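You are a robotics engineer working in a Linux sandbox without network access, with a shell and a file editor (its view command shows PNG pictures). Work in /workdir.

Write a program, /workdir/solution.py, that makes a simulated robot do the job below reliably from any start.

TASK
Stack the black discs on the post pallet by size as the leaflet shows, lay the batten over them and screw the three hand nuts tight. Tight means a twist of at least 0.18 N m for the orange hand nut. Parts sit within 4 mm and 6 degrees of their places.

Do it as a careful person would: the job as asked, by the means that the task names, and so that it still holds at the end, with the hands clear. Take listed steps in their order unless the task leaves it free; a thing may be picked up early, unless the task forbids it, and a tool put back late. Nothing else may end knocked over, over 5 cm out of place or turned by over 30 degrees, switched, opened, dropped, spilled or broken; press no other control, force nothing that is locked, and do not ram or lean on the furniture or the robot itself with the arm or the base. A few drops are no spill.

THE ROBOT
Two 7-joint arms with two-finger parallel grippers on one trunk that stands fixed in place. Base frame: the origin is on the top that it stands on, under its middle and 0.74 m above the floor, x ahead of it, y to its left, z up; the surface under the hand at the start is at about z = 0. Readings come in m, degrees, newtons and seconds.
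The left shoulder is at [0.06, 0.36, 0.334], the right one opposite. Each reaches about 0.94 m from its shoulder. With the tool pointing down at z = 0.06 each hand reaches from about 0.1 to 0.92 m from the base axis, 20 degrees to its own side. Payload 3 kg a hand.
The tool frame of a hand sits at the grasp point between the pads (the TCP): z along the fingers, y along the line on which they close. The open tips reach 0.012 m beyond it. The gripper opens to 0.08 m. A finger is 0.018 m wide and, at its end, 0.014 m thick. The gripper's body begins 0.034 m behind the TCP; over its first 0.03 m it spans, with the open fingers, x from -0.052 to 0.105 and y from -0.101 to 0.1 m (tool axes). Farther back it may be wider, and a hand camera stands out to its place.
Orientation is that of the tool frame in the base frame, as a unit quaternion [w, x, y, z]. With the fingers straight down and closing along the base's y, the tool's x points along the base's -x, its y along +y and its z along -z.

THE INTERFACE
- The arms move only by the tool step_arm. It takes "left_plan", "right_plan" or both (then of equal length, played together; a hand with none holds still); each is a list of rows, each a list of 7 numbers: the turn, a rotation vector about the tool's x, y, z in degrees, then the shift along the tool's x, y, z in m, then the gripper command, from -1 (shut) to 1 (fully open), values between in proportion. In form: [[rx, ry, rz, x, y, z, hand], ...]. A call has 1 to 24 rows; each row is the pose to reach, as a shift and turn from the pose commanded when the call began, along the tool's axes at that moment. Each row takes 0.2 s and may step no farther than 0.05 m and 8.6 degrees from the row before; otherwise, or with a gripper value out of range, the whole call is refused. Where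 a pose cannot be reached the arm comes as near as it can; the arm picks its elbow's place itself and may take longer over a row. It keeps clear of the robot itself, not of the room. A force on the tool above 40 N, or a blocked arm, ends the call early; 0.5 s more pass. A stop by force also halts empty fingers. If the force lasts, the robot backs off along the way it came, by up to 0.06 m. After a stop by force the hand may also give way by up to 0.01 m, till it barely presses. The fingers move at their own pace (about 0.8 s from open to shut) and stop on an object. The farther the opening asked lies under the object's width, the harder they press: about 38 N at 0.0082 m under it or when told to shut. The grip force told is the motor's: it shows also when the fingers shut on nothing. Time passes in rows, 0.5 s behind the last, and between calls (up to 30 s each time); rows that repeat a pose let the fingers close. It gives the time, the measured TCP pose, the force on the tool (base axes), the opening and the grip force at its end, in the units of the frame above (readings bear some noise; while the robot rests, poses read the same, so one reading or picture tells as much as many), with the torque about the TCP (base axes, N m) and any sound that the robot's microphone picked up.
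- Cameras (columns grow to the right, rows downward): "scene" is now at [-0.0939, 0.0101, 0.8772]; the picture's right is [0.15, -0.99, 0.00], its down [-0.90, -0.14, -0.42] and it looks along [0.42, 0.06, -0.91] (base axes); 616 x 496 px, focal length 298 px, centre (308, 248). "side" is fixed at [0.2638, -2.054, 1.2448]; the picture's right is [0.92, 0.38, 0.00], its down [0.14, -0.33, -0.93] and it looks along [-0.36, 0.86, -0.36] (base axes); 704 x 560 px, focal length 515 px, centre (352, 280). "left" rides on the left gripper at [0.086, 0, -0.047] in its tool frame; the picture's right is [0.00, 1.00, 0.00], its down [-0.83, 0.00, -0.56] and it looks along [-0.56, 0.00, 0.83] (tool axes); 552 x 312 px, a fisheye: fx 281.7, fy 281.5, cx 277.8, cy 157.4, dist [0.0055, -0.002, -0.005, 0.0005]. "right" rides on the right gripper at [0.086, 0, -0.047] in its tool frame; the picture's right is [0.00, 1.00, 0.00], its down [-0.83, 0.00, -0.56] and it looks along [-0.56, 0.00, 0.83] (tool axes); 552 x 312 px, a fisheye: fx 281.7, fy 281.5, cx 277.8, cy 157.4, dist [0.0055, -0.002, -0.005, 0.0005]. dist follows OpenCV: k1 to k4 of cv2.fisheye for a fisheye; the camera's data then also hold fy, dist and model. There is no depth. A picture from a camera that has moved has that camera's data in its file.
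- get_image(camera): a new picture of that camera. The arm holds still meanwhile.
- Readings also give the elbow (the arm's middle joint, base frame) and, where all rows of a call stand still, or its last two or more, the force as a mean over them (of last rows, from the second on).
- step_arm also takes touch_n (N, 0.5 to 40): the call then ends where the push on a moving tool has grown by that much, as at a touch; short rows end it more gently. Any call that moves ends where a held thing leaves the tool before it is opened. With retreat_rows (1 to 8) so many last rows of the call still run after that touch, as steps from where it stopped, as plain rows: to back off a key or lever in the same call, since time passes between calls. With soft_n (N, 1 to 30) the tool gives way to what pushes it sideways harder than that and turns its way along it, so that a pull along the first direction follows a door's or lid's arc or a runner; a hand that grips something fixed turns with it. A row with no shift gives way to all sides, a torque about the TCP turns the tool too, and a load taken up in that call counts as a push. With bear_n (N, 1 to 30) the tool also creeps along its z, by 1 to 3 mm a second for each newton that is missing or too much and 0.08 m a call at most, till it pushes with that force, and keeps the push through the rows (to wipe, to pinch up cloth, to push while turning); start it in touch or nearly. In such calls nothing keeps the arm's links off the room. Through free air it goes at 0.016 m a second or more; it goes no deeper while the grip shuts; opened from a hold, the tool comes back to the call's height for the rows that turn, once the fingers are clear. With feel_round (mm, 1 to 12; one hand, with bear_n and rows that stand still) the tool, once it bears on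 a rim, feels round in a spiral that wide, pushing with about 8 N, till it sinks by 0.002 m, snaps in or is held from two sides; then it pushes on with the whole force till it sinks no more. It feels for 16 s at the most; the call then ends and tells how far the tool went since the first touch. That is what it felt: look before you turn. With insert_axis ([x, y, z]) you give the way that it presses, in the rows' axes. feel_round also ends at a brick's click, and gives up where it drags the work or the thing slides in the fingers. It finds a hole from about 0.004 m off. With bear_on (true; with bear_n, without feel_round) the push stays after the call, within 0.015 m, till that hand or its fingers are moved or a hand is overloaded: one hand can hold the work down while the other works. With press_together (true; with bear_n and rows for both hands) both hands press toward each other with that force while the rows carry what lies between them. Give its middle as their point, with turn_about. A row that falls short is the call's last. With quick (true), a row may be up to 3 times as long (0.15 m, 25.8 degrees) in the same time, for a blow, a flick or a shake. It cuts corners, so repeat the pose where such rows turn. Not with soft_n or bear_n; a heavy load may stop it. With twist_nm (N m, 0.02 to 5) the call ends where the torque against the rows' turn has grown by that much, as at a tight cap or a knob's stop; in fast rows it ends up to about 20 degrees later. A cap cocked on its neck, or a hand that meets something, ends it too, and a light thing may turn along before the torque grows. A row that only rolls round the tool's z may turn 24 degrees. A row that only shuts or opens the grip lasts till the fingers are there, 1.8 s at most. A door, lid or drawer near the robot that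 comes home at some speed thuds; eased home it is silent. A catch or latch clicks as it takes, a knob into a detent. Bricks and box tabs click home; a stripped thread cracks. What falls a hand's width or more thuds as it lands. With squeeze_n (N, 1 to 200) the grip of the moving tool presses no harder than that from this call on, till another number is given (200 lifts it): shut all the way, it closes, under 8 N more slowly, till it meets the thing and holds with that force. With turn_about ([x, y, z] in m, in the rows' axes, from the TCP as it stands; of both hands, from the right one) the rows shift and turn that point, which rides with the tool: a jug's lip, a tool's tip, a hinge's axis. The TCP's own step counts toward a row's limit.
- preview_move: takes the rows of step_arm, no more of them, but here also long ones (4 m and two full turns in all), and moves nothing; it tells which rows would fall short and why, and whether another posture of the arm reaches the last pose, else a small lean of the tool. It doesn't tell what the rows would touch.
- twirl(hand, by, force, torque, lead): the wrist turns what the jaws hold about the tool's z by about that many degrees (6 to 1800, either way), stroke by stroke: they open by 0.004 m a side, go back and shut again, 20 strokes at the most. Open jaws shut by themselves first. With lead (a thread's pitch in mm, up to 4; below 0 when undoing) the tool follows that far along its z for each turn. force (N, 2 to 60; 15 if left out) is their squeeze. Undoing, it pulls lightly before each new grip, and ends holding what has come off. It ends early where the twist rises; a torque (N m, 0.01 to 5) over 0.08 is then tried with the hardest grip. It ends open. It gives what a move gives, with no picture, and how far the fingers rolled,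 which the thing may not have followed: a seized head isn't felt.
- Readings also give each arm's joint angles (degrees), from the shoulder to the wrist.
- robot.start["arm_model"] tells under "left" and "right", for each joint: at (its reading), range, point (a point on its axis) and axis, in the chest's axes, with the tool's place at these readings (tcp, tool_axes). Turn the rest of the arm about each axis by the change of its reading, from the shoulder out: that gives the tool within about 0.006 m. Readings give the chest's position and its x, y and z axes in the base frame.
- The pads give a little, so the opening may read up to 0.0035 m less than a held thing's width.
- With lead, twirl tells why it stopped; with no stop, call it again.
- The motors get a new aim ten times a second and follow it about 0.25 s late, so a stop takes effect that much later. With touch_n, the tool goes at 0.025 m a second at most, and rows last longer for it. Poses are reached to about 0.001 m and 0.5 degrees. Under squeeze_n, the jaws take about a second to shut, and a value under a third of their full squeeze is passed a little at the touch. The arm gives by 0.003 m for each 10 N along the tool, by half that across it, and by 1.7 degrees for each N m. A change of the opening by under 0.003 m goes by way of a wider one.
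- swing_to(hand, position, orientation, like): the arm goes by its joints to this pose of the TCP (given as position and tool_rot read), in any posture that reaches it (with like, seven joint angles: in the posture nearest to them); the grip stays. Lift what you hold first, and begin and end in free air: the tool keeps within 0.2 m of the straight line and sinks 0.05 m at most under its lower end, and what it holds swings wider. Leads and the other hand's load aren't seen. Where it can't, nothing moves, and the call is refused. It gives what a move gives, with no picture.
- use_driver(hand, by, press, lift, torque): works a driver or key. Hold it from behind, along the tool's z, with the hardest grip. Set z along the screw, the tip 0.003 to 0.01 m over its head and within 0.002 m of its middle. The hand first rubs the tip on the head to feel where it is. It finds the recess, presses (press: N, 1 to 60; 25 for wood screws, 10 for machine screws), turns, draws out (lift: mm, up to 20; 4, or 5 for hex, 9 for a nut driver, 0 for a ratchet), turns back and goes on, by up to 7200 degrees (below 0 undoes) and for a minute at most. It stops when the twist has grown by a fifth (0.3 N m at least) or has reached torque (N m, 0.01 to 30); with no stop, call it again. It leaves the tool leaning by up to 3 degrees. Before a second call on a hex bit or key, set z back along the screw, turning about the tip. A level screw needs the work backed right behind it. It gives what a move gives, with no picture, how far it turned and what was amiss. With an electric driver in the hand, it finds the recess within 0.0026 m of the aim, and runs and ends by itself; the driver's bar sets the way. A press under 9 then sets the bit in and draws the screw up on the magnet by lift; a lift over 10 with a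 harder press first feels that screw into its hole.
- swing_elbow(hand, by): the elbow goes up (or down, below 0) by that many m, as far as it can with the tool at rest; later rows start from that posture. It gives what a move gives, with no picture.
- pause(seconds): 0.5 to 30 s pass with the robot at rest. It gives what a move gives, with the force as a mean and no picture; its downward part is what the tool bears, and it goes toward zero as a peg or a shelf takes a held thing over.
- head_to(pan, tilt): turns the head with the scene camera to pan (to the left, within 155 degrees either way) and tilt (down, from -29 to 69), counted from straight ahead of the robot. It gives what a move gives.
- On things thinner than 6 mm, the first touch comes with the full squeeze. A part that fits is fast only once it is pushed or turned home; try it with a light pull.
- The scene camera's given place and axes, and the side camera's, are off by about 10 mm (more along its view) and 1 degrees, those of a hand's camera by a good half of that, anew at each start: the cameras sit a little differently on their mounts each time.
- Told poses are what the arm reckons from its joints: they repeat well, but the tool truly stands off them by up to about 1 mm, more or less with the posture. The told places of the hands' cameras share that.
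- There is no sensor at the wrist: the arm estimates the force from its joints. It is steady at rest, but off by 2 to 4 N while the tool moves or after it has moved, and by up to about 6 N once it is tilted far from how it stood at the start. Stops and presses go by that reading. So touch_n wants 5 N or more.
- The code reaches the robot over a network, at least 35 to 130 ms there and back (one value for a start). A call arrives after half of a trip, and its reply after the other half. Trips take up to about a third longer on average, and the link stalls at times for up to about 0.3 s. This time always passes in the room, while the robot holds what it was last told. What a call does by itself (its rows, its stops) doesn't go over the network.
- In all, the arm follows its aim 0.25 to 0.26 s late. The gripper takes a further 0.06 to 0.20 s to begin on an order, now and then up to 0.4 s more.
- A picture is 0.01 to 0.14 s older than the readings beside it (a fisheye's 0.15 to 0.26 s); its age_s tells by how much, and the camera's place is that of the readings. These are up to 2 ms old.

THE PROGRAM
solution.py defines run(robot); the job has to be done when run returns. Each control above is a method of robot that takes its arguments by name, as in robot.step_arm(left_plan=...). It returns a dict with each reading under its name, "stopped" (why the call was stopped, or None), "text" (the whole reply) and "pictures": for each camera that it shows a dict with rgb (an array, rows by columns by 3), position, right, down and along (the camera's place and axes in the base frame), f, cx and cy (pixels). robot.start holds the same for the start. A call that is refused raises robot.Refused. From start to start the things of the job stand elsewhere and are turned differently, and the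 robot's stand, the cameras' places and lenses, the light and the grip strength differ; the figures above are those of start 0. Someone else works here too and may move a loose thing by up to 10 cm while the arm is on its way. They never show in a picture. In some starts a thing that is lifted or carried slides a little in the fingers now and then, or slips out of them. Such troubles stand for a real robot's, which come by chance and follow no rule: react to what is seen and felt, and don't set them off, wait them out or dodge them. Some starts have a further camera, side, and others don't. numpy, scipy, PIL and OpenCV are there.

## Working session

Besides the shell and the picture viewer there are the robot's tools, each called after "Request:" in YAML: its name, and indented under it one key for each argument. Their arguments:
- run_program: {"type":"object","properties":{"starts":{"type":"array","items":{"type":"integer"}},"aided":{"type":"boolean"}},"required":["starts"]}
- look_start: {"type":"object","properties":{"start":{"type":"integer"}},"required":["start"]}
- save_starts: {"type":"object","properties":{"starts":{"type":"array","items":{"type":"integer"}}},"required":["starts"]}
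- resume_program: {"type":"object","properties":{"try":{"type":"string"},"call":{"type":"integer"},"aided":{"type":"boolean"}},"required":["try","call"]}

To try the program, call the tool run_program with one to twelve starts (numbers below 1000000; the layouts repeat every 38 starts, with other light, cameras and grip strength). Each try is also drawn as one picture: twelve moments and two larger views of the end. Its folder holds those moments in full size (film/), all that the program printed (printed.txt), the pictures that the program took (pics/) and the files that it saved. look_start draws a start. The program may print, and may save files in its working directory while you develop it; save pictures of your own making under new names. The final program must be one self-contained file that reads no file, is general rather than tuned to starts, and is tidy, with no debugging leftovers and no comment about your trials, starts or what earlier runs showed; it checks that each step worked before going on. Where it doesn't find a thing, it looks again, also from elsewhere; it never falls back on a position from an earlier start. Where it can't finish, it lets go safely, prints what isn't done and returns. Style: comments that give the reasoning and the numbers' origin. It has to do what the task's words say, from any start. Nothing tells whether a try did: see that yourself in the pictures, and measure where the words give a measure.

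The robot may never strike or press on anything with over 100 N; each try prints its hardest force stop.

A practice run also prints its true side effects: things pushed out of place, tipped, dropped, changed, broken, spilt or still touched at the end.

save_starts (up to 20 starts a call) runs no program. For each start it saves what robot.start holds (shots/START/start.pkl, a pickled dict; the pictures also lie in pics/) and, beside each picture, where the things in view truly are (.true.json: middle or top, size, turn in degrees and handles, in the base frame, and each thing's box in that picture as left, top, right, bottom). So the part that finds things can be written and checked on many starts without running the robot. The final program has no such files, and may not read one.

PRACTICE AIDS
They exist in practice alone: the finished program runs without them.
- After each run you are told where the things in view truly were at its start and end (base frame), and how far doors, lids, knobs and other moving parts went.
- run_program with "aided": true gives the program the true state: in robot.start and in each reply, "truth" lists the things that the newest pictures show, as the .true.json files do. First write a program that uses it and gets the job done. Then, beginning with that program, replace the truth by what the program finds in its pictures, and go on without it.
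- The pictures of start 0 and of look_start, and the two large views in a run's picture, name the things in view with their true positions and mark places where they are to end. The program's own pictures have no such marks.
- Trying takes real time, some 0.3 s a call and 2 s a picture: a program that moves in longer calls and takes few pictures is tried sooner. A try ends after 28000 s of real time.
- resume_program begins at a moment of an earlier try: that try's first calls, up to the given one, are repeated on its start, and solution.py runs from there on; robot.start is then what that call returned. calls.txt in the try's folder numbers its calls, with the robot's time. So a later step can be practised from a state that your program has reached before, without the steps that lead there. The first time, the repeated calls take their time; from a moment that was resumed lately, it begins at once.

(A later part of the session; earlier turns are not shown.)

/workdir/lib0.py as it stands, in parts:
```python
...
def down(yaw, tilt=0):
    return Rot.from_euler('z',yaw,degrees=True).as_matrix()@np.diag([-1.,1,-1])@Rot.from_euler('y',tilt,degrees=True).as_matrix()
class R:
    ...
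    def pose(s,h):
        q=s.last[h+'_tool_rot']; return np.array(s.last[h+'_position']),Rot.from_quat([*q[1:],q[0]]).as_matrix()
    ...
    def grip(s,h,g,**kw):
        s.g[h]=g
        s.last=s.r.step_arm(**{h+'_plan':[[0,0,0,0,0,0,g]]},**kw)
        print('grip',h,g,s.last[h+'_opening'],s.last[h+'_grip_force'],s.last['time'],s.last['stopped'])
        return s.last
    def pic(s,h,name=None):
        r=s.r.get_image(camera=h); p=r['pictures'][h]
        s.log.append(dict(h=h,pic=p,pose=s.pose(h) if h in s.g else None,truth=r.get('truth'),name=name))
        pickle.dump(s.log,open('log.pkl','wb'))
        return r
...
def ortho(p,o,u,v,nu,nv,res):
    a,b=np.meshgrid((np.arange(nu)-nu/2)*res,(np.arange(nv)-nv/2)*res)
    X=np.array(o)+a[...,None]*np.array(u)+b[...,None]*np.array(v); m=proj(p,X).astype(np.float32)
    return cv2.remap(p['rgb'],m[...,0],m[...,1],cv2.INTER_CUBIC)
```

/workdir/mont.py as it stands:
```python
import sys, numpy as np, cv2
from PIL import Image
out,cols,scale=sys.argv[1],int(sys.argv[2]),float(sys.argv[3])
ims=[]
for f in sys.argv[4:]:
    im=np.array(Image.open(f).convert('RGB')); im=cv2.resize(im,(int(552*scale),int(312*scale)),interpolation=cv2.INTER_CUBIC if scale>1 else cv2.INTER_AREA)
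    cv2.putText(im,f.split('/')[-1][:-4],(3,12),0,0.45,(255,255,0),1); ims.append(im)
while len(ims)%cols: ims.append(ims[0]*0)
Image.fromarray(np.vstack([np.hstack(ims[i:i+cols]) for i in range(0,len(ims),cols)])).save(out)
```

View /workdir/v/m.png

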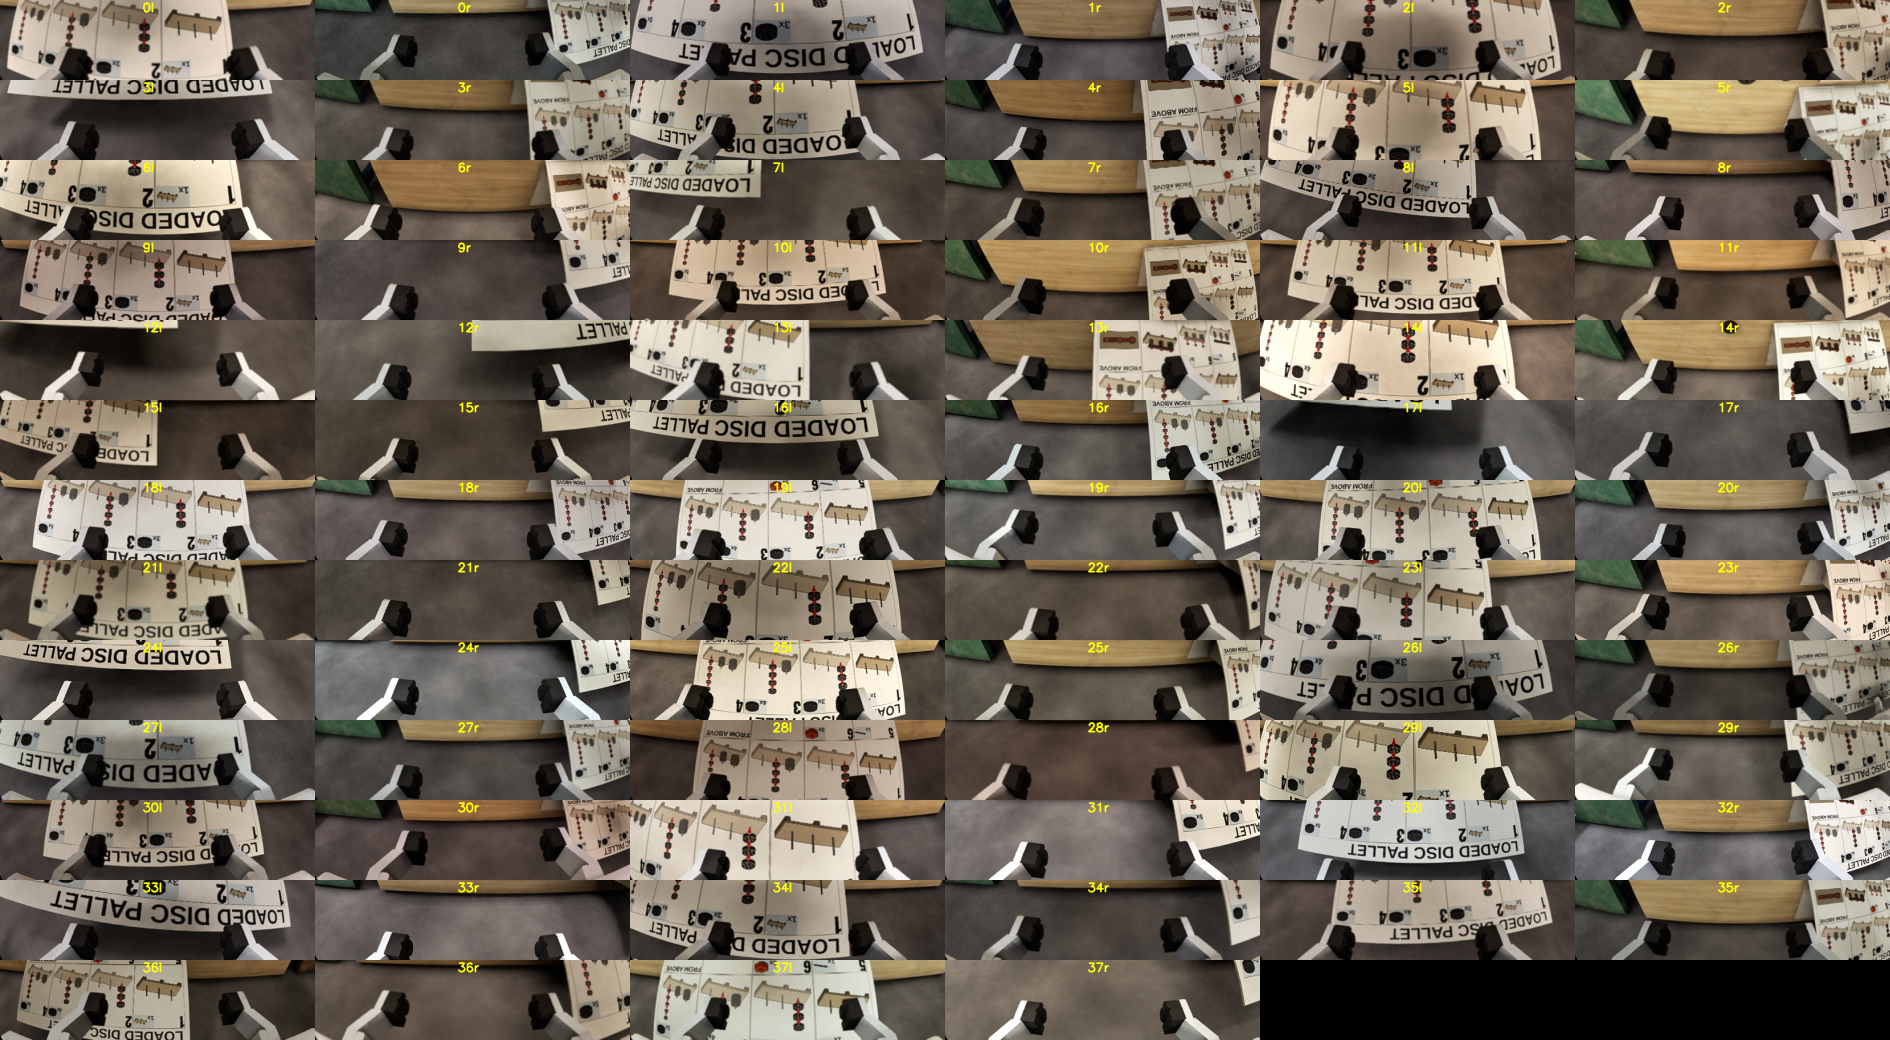

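```bash
cd /workdir; cat lib0.py > solution.py; cat >> solution.py <<'E'
def run(robot):
    a=R(robot)
    def go(h,p,Rm):
        a.go(h,p,Rm); a.last=robot.pause(seconds=0.5)
    for h,s in (('left',1),('right',-1)):
        p,Rm=a.pose(h); a.go(h,[p[0],p[1],0.42],Rm)
    for h,s in (('left',1),('right',-1)):
        a.go(h,[0.42,0.5*s,0.42],down(0))
    for h,s in (('left',1),('right',-1)):
        go(h,[0.40,0.45*s,0.42],down(0,25)); a.pic(h)
        go(h,[0.40,0.56*s,0.42],down(-90*s,25)); a.pic(h)
        go(h,[0.38,0.20*s,0.42],down(-90*s,25)); a.pic(h)
        go(h,[0.40,0.05*s,0.40],down(0,25)); a.pic(h)
        a.go(h,[0.35,0.6*s,0.42],down(0))
E
```

```text
(no output)
```

Request:
run_program:
  starts: [12,13]
  aided: true

```text
start 12: the program ran to its end; ended at 46 s after 30 calls; force stops 0; side effects: none; picture: runs/004_start12/film.png
truly, at the start (base frame, m): post pallet middle [0.28, 0.2, 0.062], turned -90.0 degrees; large black disc middle [0.218, -0.014, 0.01], turned -98.0 degrees; large black disc middle [0.435, 0.403, 0.01], turned -175.0 degrees; medium black disc middle [0.208, -0.181, 0.008], turned -12.0 degrees; medium black disc middle [0.316, 0.449, 0.008], turned 107.0 degrees; medium black disc middle [0.372, -0.226, 0.008], turned 22.0 degrees; medium black disc middle [0.374, 0.667, 0.008], turned -43.0 degrees; small black disc middle [0.397, -0.097, 0.006], turned 62.0 degrees; small black disc middle [0.352, -0.026, 0.006], turned -91.0 degrees; small black disc middle [0.415, 0.584, 0.006], turned -141.0 degrees; small black disc middle [0.309, -0.11, 0.006], turned -146.0 degrees; clamp batten middle [0.031, 0.198, 0.006], turned -10.0 degrees; orange hand nut middle [0.077, 0.122, 0.008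], turned -114.0 degrees; orange hand nut middle [0.07, 0.061, 0.008], turned 98.0 degrees; leaflet middle [0.552, 0.142, 0.133], turned -90.0 degrees
truly, at the end (base frame, m): post pallet middle [0.28, 0.2, 0.062], turned -90.0 degrees; large black disc middle [0.095, 0.629, 0.01], turned -115.0 degrees; large black disc middle [0.218, -0.014, 0.01], turned -98.0 degrees; large black disc middle [0.435, 0.403, 0.01], turned -175.0 degrees; medium black disc middle [0.208, -0.181, 0.008], turned -12.0 degrees; medium black disc middle [0.316, 0.449, 0.008], turned 107.0 degrees; medium black disc middle [0.372, -0.226, 0.008], turned 22.0 degrees; medium black disc middle [0.374, 0.667, 0.008], turned -43.0 degrees; small black disc middle [0.193, 0.569, 0.006], turned -16.0 degrees; small black disc middle [0.397, -0.097, 0.006], turned 62.0 degrees; small black disc middle [0.352, -0.026, 0.006], turned -91.0 degrees; small black disc middle [0.415, 0.584, 0.006], turned -141.0 degrees; small black disc middle [0.309, -0.11, 0.006], turned -146.0 degrees; clamp batten middle [0.031, 0.198, 0.006], turned -10.0 degrees; orange hand nut middle [0.077, 0.122, 0.008], turned -114.0 degrees; orange hand nut middle [0.07, 0.061, 0.008], turned 98.0 degrees
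go left [0.5887 0.3334 0.42  ] -> [0.5879 0.3338 0.42  ] None t 1.2 F [0.8, -0.6, -2.3] q [1.5, -6.0, 1.2, 112.5, 0.1, 73.4, 2.8] []
go right [ 0.5763 -0.068   0.42  ] -> [ 0.5762 -0.0682  0.4199] None t 2.4 F [0.5, 0.1, -0.7] q [24.6, 5.5, 5.1, 98.6, -0.5, 75.9, 29.8] []
go left [0.42 0.5  0.42] -> [0.4205 0.4997 0.4203] None t 4.4 F [-0.2, -0.5, -1.3] q [-7.6, -32.0, -11.2, 136.2, -6.0, 75.3, -15.5] []
go right [ 0.42 -0.5   0.42] -> [ 0.4197 -0.5     0.4204] None t 7.4 F [2.9, 1.7, 1.4] q [5.3, -34.1, -21.6, 136.0, -12.1, 76.5, -10.0] []
go left [0.4  0.45 0.42] -> [0.3997 0.4503 0.421 ] None t 8.8 F [-0.1, 0.8, -2.5] q [-5.5, -21.2, -5.2, 125.2, -6.4, 100.4, -9.8] []
go left [0.4  0.56 0.42] -> [0.4    0.5597 0.4196] None t 13.1 F [0.1, -1.4, 1.5] q [3.8, -38.3, -19.5, 142.3, -38.3, 72.7, -90.9] []
go left [0.38 0.2  0.42] -> [0.3793 0.2003 0.421 ] None t 17.0 F [-1.3, 0.0, -0.2] q [19.6, -28.7, 15.0, 132.9, -13.9, 88.8, -55.9] []
go left [0.4  0.05 0.4 ] -> [0.4001 0.049  0.4001] None t 21.4 F [1.6, 0.8, -2.6] q [11.7, -5.5, 23.3, 112.5, 15.8, 93.3, 32.3] []
go left [0.35 0.6  0.42] -> [0.349  0.6007 0.4202] None t 26.2 F [0.1, -1.7, -1.0] q [-10.5, -36.5, -23.4, 137.1, -13.9, 77.7, -26.7] []
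go right [ 0.4  -0.45  0.42] -> [ 0.4007 -0.4505  0.4202] None t 27.6 F [1.1, -1.4, 0.6] q [7.7, -22.1, -16.6, 125.1, -9.0, 100.7, -6.0] []
go right [ 0.4  -0.56  0.42] -> [ 0.4006 -0.5598  0.4195] None t 31.9 F [0.7, -0.3, -0.5] q [17.1, -41.5, -29.0, 141.1, -44.8, 78.5, -86.0] []
go right [ 0.38 -0.2   0.42] -> [ 0.3789 -0.1998  0.4202] None t 35.8 F [1.0, -2.3, -0.4] q [32.7, -27.6, 4.3, 132.7, -18.0, 90.2, -51.3] []
go right [ 0.4  -0.05  0.4 ] -> [ 0.3998 -0.0498  0.3996] None t 40.0 F [0.4, -1.7, 1.4] q [25.1, -5.2, 10.4, 112.7, 15.1, 93.1, 33.5] []
go right [ 0.35 -0.6   0.42] -> [ 0.3517 -0.5993  0.4207] None t 45.5 F [-0.6, 0.1, 0.3] q [3.4, -41.1, -33.3, 136.6, -21.4, 79.9, -19.3] []

start 13: the program ran to its end; ended at 44 s after 30 calls; force stops 0; side effects: none; picture: runs/004_start13/film.png
truly, at the start (base frame, m): post pallet middle [0.426, -0.187, 0.062], turned -87.0 degrees; large black disc middle [0.147, 0.145, 0.01], turned -80.0 degrees; large black disc middle [0.377, -0.422, 0.01], turned 110.0 degrees; large black disc middle [0.49, 0.053, 0.01], turned -97.0 degrees; medium black disc middle [0.24, -0.505, 0.008], turned 163.0 degrees; medium black disc middle [0.253, 0.045, 0.008], turned -98.0 degrees; medium black disc middle [0.463, -0.482, 0.008], turned 106.0 degrees; medium black disc middle [0.444, 0.283, 0.008], turned -146.0 degrees; small black disc middle [0.378, 0.151, 0.006], turned 123.0 degrees; small black disc middle [0.386, -0.558, 0.006], turned -137.0 degrees; small black disc middle [0.477, -0.382, 0.006], turned -154.0 degrees; small black disc middle [0.493, 0.163, 0.006], turned -123.0 degrees; small black disc middle [0.329, -0.666, 0.006], turned -171.0 degrees; clamp batten middle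 [0.178, -0.079, 0.006], turned -18.0 degrees; orange hand nut middle [0.251, -0.175, 0.008], turned -80.0 degrees; orange hand nut middle [0.276, -0.403, 0.008], turned -94.0 degrees
truly, at the end (base frame, m): post pallet middle [0.426, -0.187, 0.062], turned -87.0 degrees; large black disc middle [0.147, 0.145, 0.01], turned -80.0 degrees; large black disc middle [0.377, -0.422, 0.01], turned 110.0 degrees; large black disc middle [0.49, 0.053, 0.01], turned -97.0 degrees; medium black disc middle [0.24, -0.505, 0.008], turned 163.0 degrees; medium black disc middle [0.253, 0.045, 0.008], turned -98.0 degrees; medium black disc middle [0.463, -0.482, 0.008], turned 106.0 degrees; medium black disc middle [0.444, 0.283, 0.008], turned -146.0 degrees; small black disc middle [0.378, 0.151, 0.006], turned 123.0 degrees; small black disc middle [0.386, -0.558, 0.006], turned -137.0 degrees; small black disc middle [0.477, -0.382, 0.006], turned -154.0 degrees; small black disc middle [0.493, 0.163, 0.006], turned -123.0 degrees; small black disc middle [0.329, -0.666, 0.006], turned -171.0 degrees; clamp batten middle [0.178, -0.079, 0.006], turned -18.0 degrees; orange hand nut middle [0.251, -0.175, 0.008], turned -80.0 degrees; orange hand nut middle [0.276, -0.403, 0.008], turned -94.0 degrees
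go left [ 0.5542 -0.0802  0.42  ] -> [ 0.5539 -0.0802  0.4201] None t 1.2 F [1.0, -2.5, 0.1] q [36.7, 19.2, 6.3, 79.9, -2.1, 81.1, 42.9] []
go right [ 0.4067 -0.4411  0.42  ] -> [ 0.406  -0.4411  0.4203] None t 2.6 F [-0.2, -0.3, 0.0] q [-16.4, -37.3, 2.6, 140.6, 1.6, 76.5, -14.8] []
go left [0.42 0.5  0.42] -> [0.4201 0.4997 0.4194] None t 6.3 F [1.2, -2.6, 0.8] q [11.6, -35.5, -26.3, 135.9, -15.3, 77.2, -6.9] []
go right [ 0.42 -0.5   0.42] -> [ 0.4202 -0.5011  0.42  ] None t 7.2 F [-0.5, 1.0, -1.0] q [-18.7, -31.2, -2.3, 136.2, -1.1, 75.1, -20.4] []
go left [0.4  0.45 0.42] -> [0.4004 0.4501 0.4207] None t 8.7 F [-0.5, -1.9, -0.6] q [14.3, -22.8, -22.1, 124.8, -10.3, 101.4, -4.1] []
go left [0.4  0.56 0.42] -> [0.4006 0.5601 0.4198] None t 12.9 F [-0.9, -2.7, 1.1] q [23.8, -44.4, -33.5, 140.7, -48.3, 81.7, -83.0] []
go left [0.38 0.2  0.42] -> [0.3786 0.1995 0.4189] None t 16.6 F [1.4, -0.1, 0.9] q [38.9, -27.6, -0.7, 132.9, -19.9, 90.8, -49.2] []
go left [0.4  0.05 0.4 ] -> [0.4014 0.0499 0.4001] None t 20.8 F [0.9, -2.1, 0.6] q [31.1, -4.7, 4.5, 112.2, 14.4, 93.4, 34.0] []
go left [0.35 0.6  0.42] -> [0.3485 0.5995 0.4188] None t 25.4 F [0.7, -0.8, 1.5] q [9.5, -44.4, -37.5, 136.8, -25.4, 81.8, -15.4] []
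go right [ 0.4  -0.45  0.42] -> [ 0.4003 -0.4506  0.4207] None t 26.8 F [-0.9, -1.0, -0.3] q [-16.9, -21.0, 4.3, 125.1, -3.9, 100.1, -12.8] []
go right [ 0.4  -0.56  0.42] -> [ 0.4    -0.5597  0.4192] None t 30.9 F [-1.3, -1.1, -0.7] q [-7.1, -36.7, -11.1, 143.1, -32.8, 68.9, -95.6] []
go right [ 0.38 -0.2   0.42] -> [ 0.3783 -0.1997  0.4206] None t 34.7 F [0.1, -1.3, -1.0] q [8.6, -30.8, 24.0, 133.4, -10.0, 87.6, -60.5] []
go right [ 0.4  -0.05  0.4 ] -> [ 0.4011 -0.0492  0.3996] None t 38.9 F [-1.3, -1.9, -1.1] q [-0.9, -5.6, 35.3, 112.0, 16.7, 94.1, 31.8] []
go right [ 0.35 -0.6   0.42] -> [ 0.3484 -0.6004  0.4178] None t 43.6 F [-0.5, -0.6, 0.0] q [-22.9, -34.5, -13.8, 138.1, -7.7, 75.7, -32.2] []
```

```bash
cd /workdir; ls runs; d=$(ls -d runs/*start12 | tail -1); cat $d/printed.txt | cut -c1-200;  python3 mont.py v/m.png 3 1.0 $(ls $d/pics/*.png | grep -v 000_)
```

```text
003_start0
004_start12
004_start13
go left [0.5887 0.3334 0.42  ] -> [0.5879 0.3338 0.42  ] None t 1.2 F [0.8, -0.6, -2.3] q [1.5, -6.0, 1.2, 112.5, 0.1, 73.4, 2.8] []
go right [ 0.5763 -0.068   0.42  ] -> [ 0.5762 -0.0682  0.4199] None t 2.4 F [0.5, 0.1, -0.7] q [24.6, 5.5, 5.1, 98.6, -0.5, 75.9, 29.8] []
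go left [0.42 0.5  0.42] -> [0.4205 0.4997 0.4203] None t 4.4 F [-0.2, -0.5, -1.3] q [-7.6, -32.0, -11.2, 136.2, -6.0, 75.3, -15.5] []
go right [ 0.42 -0.5   0.42] -> [ 0.4197 -0.5     0.4204] None t 7.4 F [2.9, 1.7, 1.4] q [5.3, -34.1, -21.6, 136.0, -12.1, 76.5, -10.0] []
go left [0.4  0.45 0.42] -> [0.3997 0.4503 0.421 ] None t 8.8 F [-0.1, 0.8, -2.5] q [-5.5, -21.2, -5.2, 125.2, -6.4, 100.4, -9.8] []
go left [0.4  0.56 0.42] -> [0.4    0.5597 0.4196] None t 13.1 F [0.1, -1.4, 1.5] q [3.8, -38.3, -19.5, 142.3, -38.3, 72.7, -90.9] []
go left [0.38 0.2  0.42] -> [0.3793 0.2003 0.421 ] None t 17.0 F [-1.3, 0.0, -0.2] q [19.6, -28.7, 15.0, 132.9, -13.9, 88.8, -55.9] []
go left [0.4  0.05 0.4 ] -> [0.4001 0.049  0.4001] None t 21.4 F [1.6, 0.8, -2.6] q [11.7, -5.5, 23.3, 112.5, 15.8, 93.3, 32.3] []
go left [0.35 0.6  0.42] -> [0.349  0.6007 0.4202] None t 26.2 F [0.1, -1.7, -1.0] q [-10.5, -36.5, -23.4, 137.1, -13.9, 77.7, -26.7] []
go right [ 0.4  -0.45  0.42] -> [ 0.4007 -0.4505  0.4202] None t 27.6 F [1.1, -1.4, 0.6] q [7.7, -22.1, -16.6, 125.1, -9.0, 100.7, -6.0] []
go right [ 0.4  -0.56  0.42] -> [ 0.4006 -0.5598  0.4195] None t 31.9 F [0.7, -0.3, -0.5] q [17.1, -41.5, -29.0, 141.1, -44.8, 78.5, -86.0] []
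go right [ 0.38 -0.2   0.42] -> [ 0.3789 -0.1998  0.4202] None t 35.8 F [1.0, -2.3, -0.4] q [32.7, -27.6, 4.3, 132.7, -18.0, 90.2, -51.3] []
go right [ 0.4  -0.05  0.4 ] -> [ 0.3998 -0.0498  0.3996] None t 40.0 F [0.4, -1.7, 1.4] q [25.1, -5.2, 10.4, 112.7, 15.1, 93.1, 33.5] []
go right [ 0.35 -0.6   0.42] -> [ 0.3517 -0.5993  0.4207] None t 45.5 F [-0.6, 0.1, 0.3] q [3.4, -41.1, -33.3, 136.6, -21.4, 79.9, -19.3] []
```

View /workdir/v/m.png

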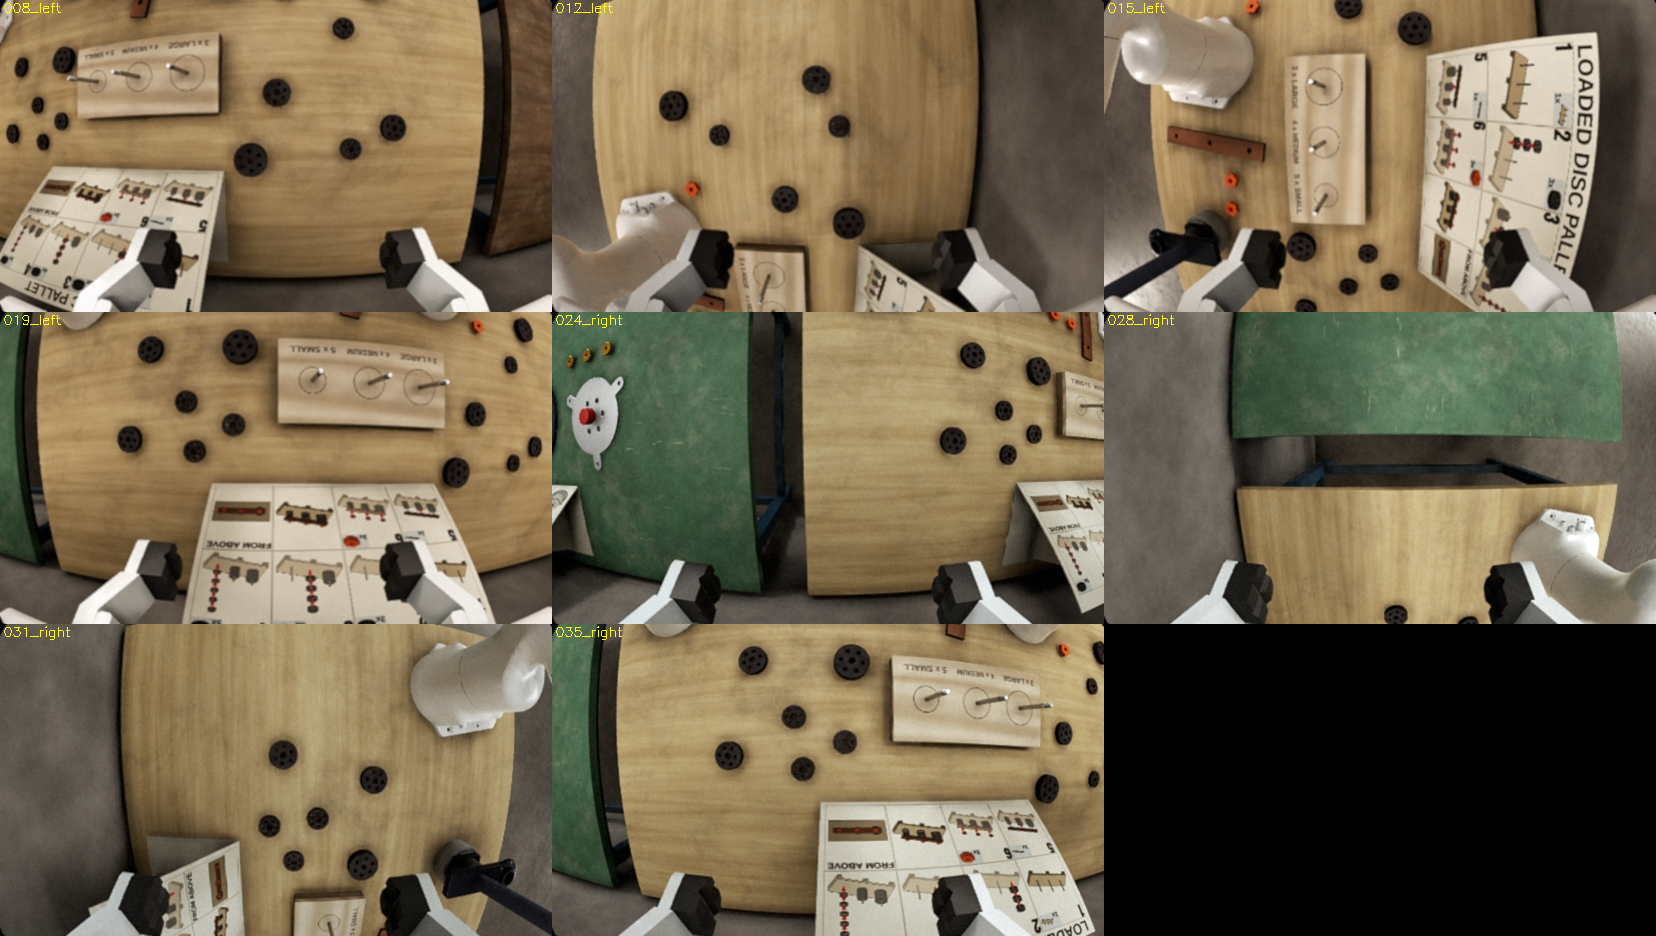

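```bash
cd /workdir; cat > /tmp/a.py <<'E'
import sys; sys.path.insert(0,'/workdir')
from lib0 import *
from scipy.optimize import least_squares
for r in ('004_start12','004_start13'):
  L=pickle.load(open(f'runs/{r}/log.pkl','rb'))
  for h in ('left','right'):
    for l in L:
        if l['h']!=h: continue
        p=l['pic']; P,Rm=l['pose']; C=np.stack([p['right'],p['down'],p['along']],1)
        print(h,Rm.T@(p['position']-P),(p['position']-P-Rm@[0.086,0,-0.047])*1000,Rm.T@p['along'],Rm.T@p['right'],p['age_s'],len(l['truth']))
d=pickle.load(open('shots/0/start.pkl','rb'))
def fk(m,q):
    R=np.eye(3); t=np.zeros(3)
    for a,p,dq in zip(m['axis'],m['point'],np.radians(np.array(q)-m['at'])):
        r=Rot.from_rotvec(np.array(a)/np.linalg.norm(a)*dq).as_matrix(); t=t+R@(p-r@p); R=R@r
    return R@m['tcp']+t+[0,0,0.334],R@np.array(m['tool_axes']).T
for h in('left','right'):
    m=d['arm_model'][h]; print(h,fk(m,np.zeros(7)))
    R=np.eye(3); t=np.zeros(3)
    for a,p,dq in zip(m['axis'],m['point'],np.radians(-np.array(m['at']))):
        print(R@a,R@p+t)
        r=Rot.from_rotvec(np.array(a)/np.linalg.norm(a)*dq).as_matrix(); t=t+R@(p-r@p); R=R@r
print(fk(d['arm_model']['left'],[23.8, -44.4, -33.5, 140.7, -48.3, 81.7, -83.0])[0],'0.4006 0.5601 0.4198')
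print(fk(d['arm_model']['right'],[35.2, 18.6, 30.8, 142.7, -24.2, 23.3, 27.2])[0],'0.2201 0.0771 0.0805')
E
python3 /tmp/a.py
```

```text
left [ 0.0862 -0.0005 -0.0471] [-0.1628 -0.542   0.2013] [-0.5642 -0.0013  0.8255] [0.0002 1.     0.0018] 0.195 16
left [ 0.0852 -0.0007 -0.0474] [-0.678  -0.897   0.0713] [-0.5634  0.0015  0.8263] [ 0.0006  1.     -0.0013] 0.189 16
left [ 0.0851 -0.0006 -0.0478] [-0.5867 -1.1058  0.3515] [-0.5621  0.0001  0.827 ] [0. 1. 0.] 0.187 16
left [ 0.0862 -0.0006 -0.0474] [-0.0219 -0.5958  0.4538] [-0.5628  0.0004  0.8266] [-0.0003  1.     -0.0006] 0.175 16
right [ 0.0858 -0.0016 -0.0463] [-0.1219 -1.5958 -0.7462] [-0.563   0.0008  0.8264] [ 0.001   1.     -0.0003] 0.17 16
right [ 0.0867  0.0005 -0.0459] [-0.4601 -1.1041 -0.7248] [-0.5616 -0.002   0.8274] [-0.0021  1.      0.0009] 0.168 16
right [ 0.0867  0.0005 -0.0461] [-0.5    -1.0273 -0.5466] [-0.5627 -0.0003  0.8266] [-0.0003  1.      0.0002] 0.155 16
right [ 0.0858 -0.0015 -0.0464] [-0.0629 -1.471  -0.5991] [-0.5641 -0.0009  0.8257] [-0.     1.     0.001] 0.183 16
left [ 0.086  -0.0012 -0.0476] [ 0.237  -1.1813  0.5008] [-0.5621  0.0004  0.8271] [ 0.0005  1.     -0.0001] 0.235 16
left [ 0.0851 -0.0003 -0.0476] [-0.2955 -1.1057  0.1517] [-0.5628 -0.001   0.8267] [0.0002 1.     0.0013] 0.227 16
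left [ 0.0848 -0.     -0.0479] [-0.022  -1.497   0.2713] [-0.5624 -0.0016  0.827 ] [0.0002 1.     0.0021] 0.241 16
left [ 0.0861 -0.0009 -0.0475] [ 0.1372 -0.942   0.5013] [-0.5608  0.0016  0.828 ] [ 0.0021  1.     -0.0005] 0.243 16
right [ 0.0851 -0.0016 -0.0464] [ 0.537  -1.6187 -0.8992] [-0.5624  0.0006  0.8269] [ 0.0002  1.     -0.0005] 0.221 16
right [ 0.0872 -0.0005 -0.0457] [ 0.5044 -1.595  -0.648 ] [-0.5627  0.0021  0.8266] [ 0.0023  1.     -0.0009] 0.246 16
right [ 0.0868 -0.0003 -0.0457] [ 0.3046 -1.304  -0.8279] [-0.5611  0.0006  0.8276] [0.0022 1.     0.0007] 0.247 16
right [ 0.0852 -0.0018 -0.0465] [ 0.483  -1.7582 -0.8121] [-0.562   0.0007  0.8272] [0.0016 1.     0.0003] 0.249 16
left (array([-0.0281,  0.36  ,  1.2411]), array([[ 1.    ,  0.0001,  0.    ],
       [-0.0001,  1.    ,  0.    ],
       [-0.    , -0.    ,  1.    ]]))
[ 0.  0. -1.] [0.06 0.36 0.  ]
[0.0001 1.     0.    ] [0.06 0.36 0.  ]
[-0.  0. -1.] [0.06  0.36  0.316]
[0.0001 1.     0.    ] [0.1425 0.36   0.316 ]
[-0.  0. -1.] [0.0599 0.36   0.7   ]
[0.0001 1.     0.    ] [0.0599 0.36   0.7   ]
[-0. -0. -1.] [-0.0281  0.36    0.807 ]
right (array([-0.0281, -0.36  ,  1.241 ]), array([[ 1.    , -0.0003,  0.    ],
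       [ 0.0003,  1.    , -0.0001],
       [-0.    ,  0.0001,  1.    ]]))
[0. 0. 1.] [ 0.06 -0.36  0.  ]
[0. 1. 0.] [ 0.06 -0.36  0.  ]
[-0.  0.  1.] [ 0.06  -0.36   0.316]
[-0.0001  1.      0.    ] [ 0.1425 -0.3599  0.316 ]
[ 0.     -0.0001  1.    ] [ 0.06   -0.3601  0.7   ]
[-0.0001  1.      0.0001] [ 0.06   -0.3601  0.7   ]
[ 0.     -0.0001  1.    ] [-0.028  -0.3601  0.807 ]
[0.4008 0.5605 0.4197] 0.4006 0.5601 0.4198
[0.2204 0.0763 0.0797] 0.2201 0.0771 0.0805
```

```bash
cd /workdir; cat > /tmp/a.py <<'E'
import sys; sys.path.insert(0,'/workdir')
from lib0 import *
L=pickle.load(open('runs/003_start0/log.pkl','rb'))
a=np.radians(-82); u=np.array([np.cos(a),np.sin(a),0]); v=np.array([np.sin(a),-np.cos(a),0])
ims=[ortho(L[i]['pic'],[0.418,0.099,0.034],u,v,900,450,0.0004) for i in (1,2)]
for im in ims:
    for x in range(0,900,25): im[220:230 if x%125 else 240,x]=(255,0,0)
    for y in range(0,450,25): im[y,445:455]=(255,0,0)
Image.fromarray(np.hstack(ims)).save('v/m.png')
E
python3 /tmp/a.py
```

```text
(no output)
```

View /workdir/v/m.png

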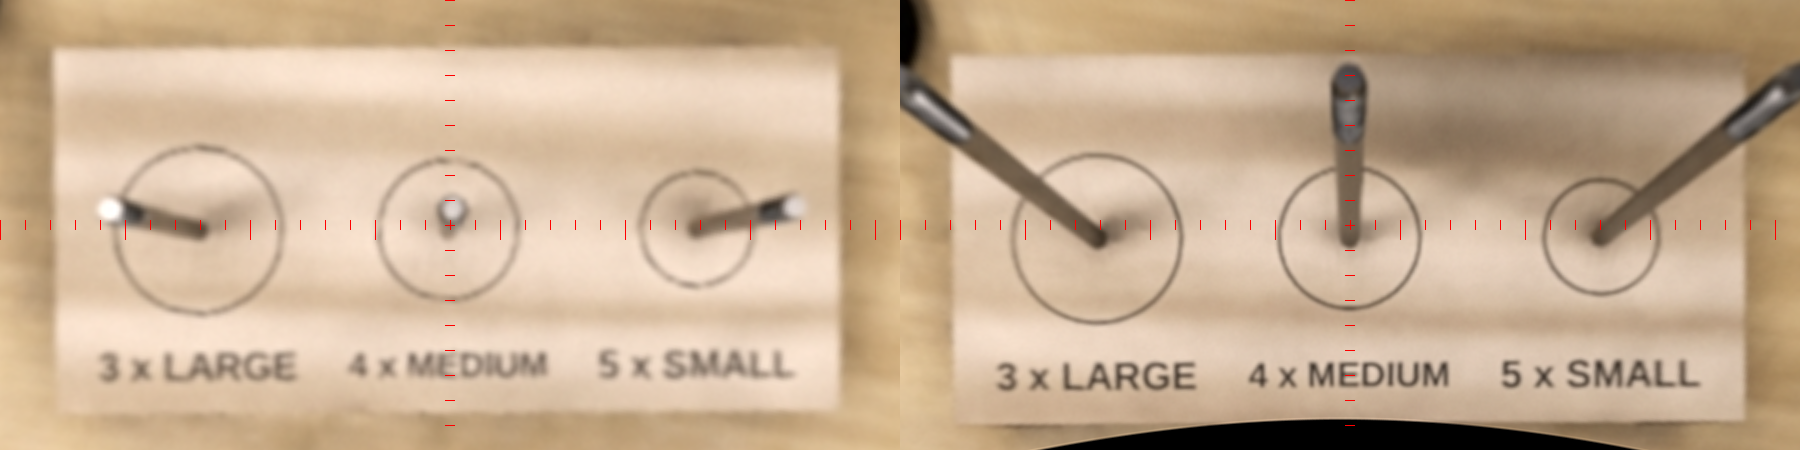

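```bash
cd /workdir; sed -i "s/^        print('go',h.*/        print('go',h,np.array(p),'->',s.pose(h)[0],s.last['stopped'],s.last['time'],s.last[h+'_contact_force'])/" lib0.py; cat lib0.py > solution.py; cat >> solution.py <<'E'
def run(robot):
    a=R(robot)
    h='left'
    a.go(h,[0.45,0.3,0.32],down(0))
    a.go(h,[0.49,0.328,0.08],down(0)); a.pic(h)
    a.go(h,[0.49,0.328,0.020],down(0),step=0.02); a.pic(h)
    a.grip(h,-1); a.pic(h)
    a.go(h,[0.49,0.328,0.19],down(0)); a.pic(h)
    P=np.array([0.4048,0.1931,0])
    a.go(h,P+[0,0,0.19],down(0)); a.pic(h)
    a.go(h,P+[0,0,0.152],down(0)); a.pic(h)
    for d in ([0.005,0,0],[0.003,0,0],[0.002,0,0],[-0.002,0,0],[-0.003,0,0],[0,0.003,0],[0,0.002,0],[0,-0.002,0],[0,-0.003,0],[0,0,0]):
        a.go(h,P+d+[0,0,0.152],down(0)); a.go(h,P+d+[0,0,0.152],down(0))
        a.go(h,P+d+[0,0,0.125],down(0),step=0.004,touch_n=6)
        if d[0]==0.005: print(a.last['text'][:200])
        if any(d): a.go(h,a.pose(h)[0]*[1,1,0]+[0,0,0.152],down(0),step=0.01)
    a.go(h,P+[0,0,0.08],down(0),step=0.004,touch_n=8); r=a.pic(h); print([t for t in r['truth'] if 'pallet' in t['name'] or t['centre'][2]>0.03])
    a.go(h,a.pose(h)[0]+[0,0,0.004],down(0))
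    a.grip(h,0.8); print(a.last['text'][-300:]); 
    a.go(h,P+[0,0,0.19],down(0)); r=a.pic(h); print([t for t in r['truth'] if 'pallet' in t['name'] or t['centre'][2]>0.03])
    a.go(h,[0.421,0.449,0.19],down(0))
    a.go(h,[0.421,0.449,0.016],down(0),step=0.02)
    a.grip(h,-1); a.pic(h)
    a.go(h,[0.421,0.449,0.19],down(0))
    P=np.array([0.4312,0.0049,0])
    a.go(h,P+[0,0,0.19],down(0)); a.pic(h)
    a.go(h,P+[0,0,0.148],down(0)); a.pic(h)
    a.go(h,P+[0,0,0.1],down(0),step=0.004,touch_n=6)
    a.grip(h,0.5); print(a.last['text'][-300:]); 
    a.go(h,P+[0,0,0.19],down(0)); r=a.pic(h); print([t for t in r['truth'] if 'pallet' in t['name'] or t['centre'][2]>0.03])
E
```

```text
(no output)
```

Request:
run_program:
  starts: [0]
  aided: true

```text
start 0: the program ran to its end; ended at 73 s after 71 calls; force stops 0; side effects: none; picture: runs/005_start0/film.png
truly, at the start (base frame, m): post pallet middle [0.418, 0.099, 0.062], turned -82.0 degrees; large black disc middle [0.195, 0.408, 0.01], turned -44.0 degrees; large black disc middle [0.281, -0.154, 0.01], turned -141.0 degrees; large black disc middle [0.49, 0.328, 0.01], turned 36.0 degrees; medium black disc middle [0.361, -0.318, 0.008], turned -3.0 degrees; medium black disc middle [0.359, 0.372, 0.008], turned -158.0 degrees; medium black disc middle [0.528, -0.234, 0.008], turned 81.0 degrees; medium black disc middle [0.387, 0.571, 0.008], turned -15.0 degrees; small black disc middle [0.28, 0.507, 0.006], turned -12.0 degrees; small black disc middle [0.387, -0.192, 0.006], turned 93.0 degrees; small black disc middle [0.52, -0.124, 0.006], turned -114.0 degrees; small black disc middle [0.421, 0.449, 0.006], turned 146.0 degrees; small black disc middle [0.413, -0.417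, 0.006], turned 137.0 degrees; clamp batten middle [0.182, 0.078, 0.006], turned -19.0 degrees; orange hand nut middle [0.161, -0.024, 0.008], turned -89.0 degrees; orange hand nut middle [0.246, -0.061, 0.008], turned 72.0 degrees
truly, at the end (base frame, m): post pallet middle [0.418, 0.1, 0.062], turned -82.0 degrees; large black disc middle [0.195, 0.408, 0.01], turned -44.0 degrees; large black disc middle [0.281, -0.154, 0.01], turned -141.0 degrees; large black disc middle [0.405, 0.193, 0.044], turned 36.0 degrees; medium black disc middle [0.361, -0.318, 0.008], turned -3.0 degrees; medium black disc middle [0.359, 0.372, 0.008], turned -158.0 degrees; medium black disc middle [0.528, -0.234, 0.008], turned 81.0 degrees; medium black disc middle [0.387, 0.571, 0.008], turned -15.0 degrees; small black disc middle [0.28, 0.507, 0.006], turned -12.0 degrees; small black disc middle [0.387, -0.192, 0.006], turned 93.0 degrees; small black disc middle [0.52, -0.124, 0.006], turned -114.0 degrees; small black disc middle [0.431, 0.005, 0.04], turned 146.0 degrees; small black disc middle [0.413, -0.417, 0.006], turned 137.0 degrees; clamp batten middle [0.182, 0.078, 0.006], turned -19.0 degrees; orange hand nut middle [0.161, -0.024, 0.008], turned -89.0 degrees; orange hand nut middle [0.246, -0.061, 0.008], turned 72.0 degrees
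g as the tool got 52.9 [-1.4, -2.7, -0.8]
[{'name': 'post pallet', 'centre': [0.418, 0.1, 0.062], 'size': [0.3, 0.14, 0.124], 'yaw': -82.0, 'tilt': 0, 'foot_top_z': [0.0, 0.124]}, {'name': 'large black disc', 'centre': [0.405, 0.193, 0.081], 'size': [0.06, 0.06, 0.02], 'yaw': 36.0, 'tilt': 1, 'foot_top_z': [0.07, 0.091]}]
go left [0.4052 0.1932 0.0943] -> [0.4049 0.1934 0.0935] None 53.7 [-0.7, -3.1, -2.4]
grip left 0.8 0.0722 0.1 54.7 None
e: 0.2
right_joint angles: [2.9, -17.8, 4.5, 134.6, 1.6, 63.1, 6.5]
right_elbow: [0.042, -0.354, 0.6601]
left joints allow a turn about the tool's z of: [240.0, -90.0]
chest position: [-0.0001, 0.0002, 0.334]
chest axes: [[1.0, 0.0, 0.0], [0.0, 1.0, 0.0], [0.0, 0.0, 1.0]]
head pan, tilt: [8.7, 65.1]
go left [0.4048 0.1931 0.19  ] -> [0.404  0.1928 0.1899] None 55.8 [-1.9, -2.7, -0.6]
[{'name': 'post pallet', 'centre': [0.418, 0.1, 0.062], 'size': [0.3, 0.14, 0.124], 'yaw': -82.0, 'tilt': 0, 'foot_top_z': [0.0, 0.124]}, {'name': 'large black disc', 'centre': [0.405, 0.193, 0.044], 'size': [0.06, 0.06, 0.02], 'yaw': 36.0, 'tilt': 0, 'foot_top_z': [0.034, 0.054]}]
go left [0.421 0.449 0.19 ] -> [0.4225 0.4489 0.1886] None 58.0 [-0.7, -3.7, 0.1]
go left [0.421 0.449 0.016] -> [0.4218 0.449  0.0167] None 60.4 [-2.6, -2.1, 2.0]
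grip left -1 0.039 37.8 62.2 None
go left [0.421 0.449 0.19 ] -> [0.4206 0.4495 0.1897] None 63.8 [-2.6, -2.0, 1.0]
go left [0.4312 0.0049 0.19  ] -> [0.4305 0.0037 0.1909] None 66.9 [-2.5, -2.1, 0.9]
go left [0.4312 0.0049 0.148 ] -> [0.4317 0.006  0.148 ] None 68.0 [-1.8, -2.2, 1.0]
go left [0.4312 0.0049 0.1   ] -> [0.431  0.0052 0.0999] None 71.2 [-2.0, -2.0, 2.0]
grip left 0.5 0.0601 0.1 72.2 None
0.1
right_joint angles: [2.9, -17.8, 4.5, 134.6, 1.6, 63.1, 6.5]
right_elbow: [0.0419, -0.3539, 0.6599]
left joints allow a turn about the tool's z of: [290.0, -110.0]
chest position: [-0.0001, 0.0002, 0.334]
chest axes: [[1.0, 0.0, 0.0], [0.0, 1.0, 0.0], [0.0, 0.0, 1.0]]
head pan, tilt: [8.7, 65.1]
go left [0.4312 0.0049 0.19  ] -> [0.4303 0.0045 0.1903] None 73.3 [-1.7, -2.5, 0.3]
[{'name': 'post pallet', 'centre': [0.418, 0.1, 0.062], 'size': [0.3, 0.14, 0.124], 'yaw': -82.0, 'tilt': 0, 'foot_top_z': [0.0, 0.124]}, {'name': 'large black disc', 'centre': [0.405, 0.193, 0.044], 'size': [0.06, 0.06, 0.02], 'yaw': 36.0, 'tilt': 0, 'foot_top_z': [0.034, 0.054]}, {'name': 'small black disc', 'centre': [0.431, 0.005, 0.04], 'size': [0.04, 0.04, 0.012], 'yaw': 146.0, 'tilt': 0, 'foot_top_z': [0.034, 0.046]}]
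```

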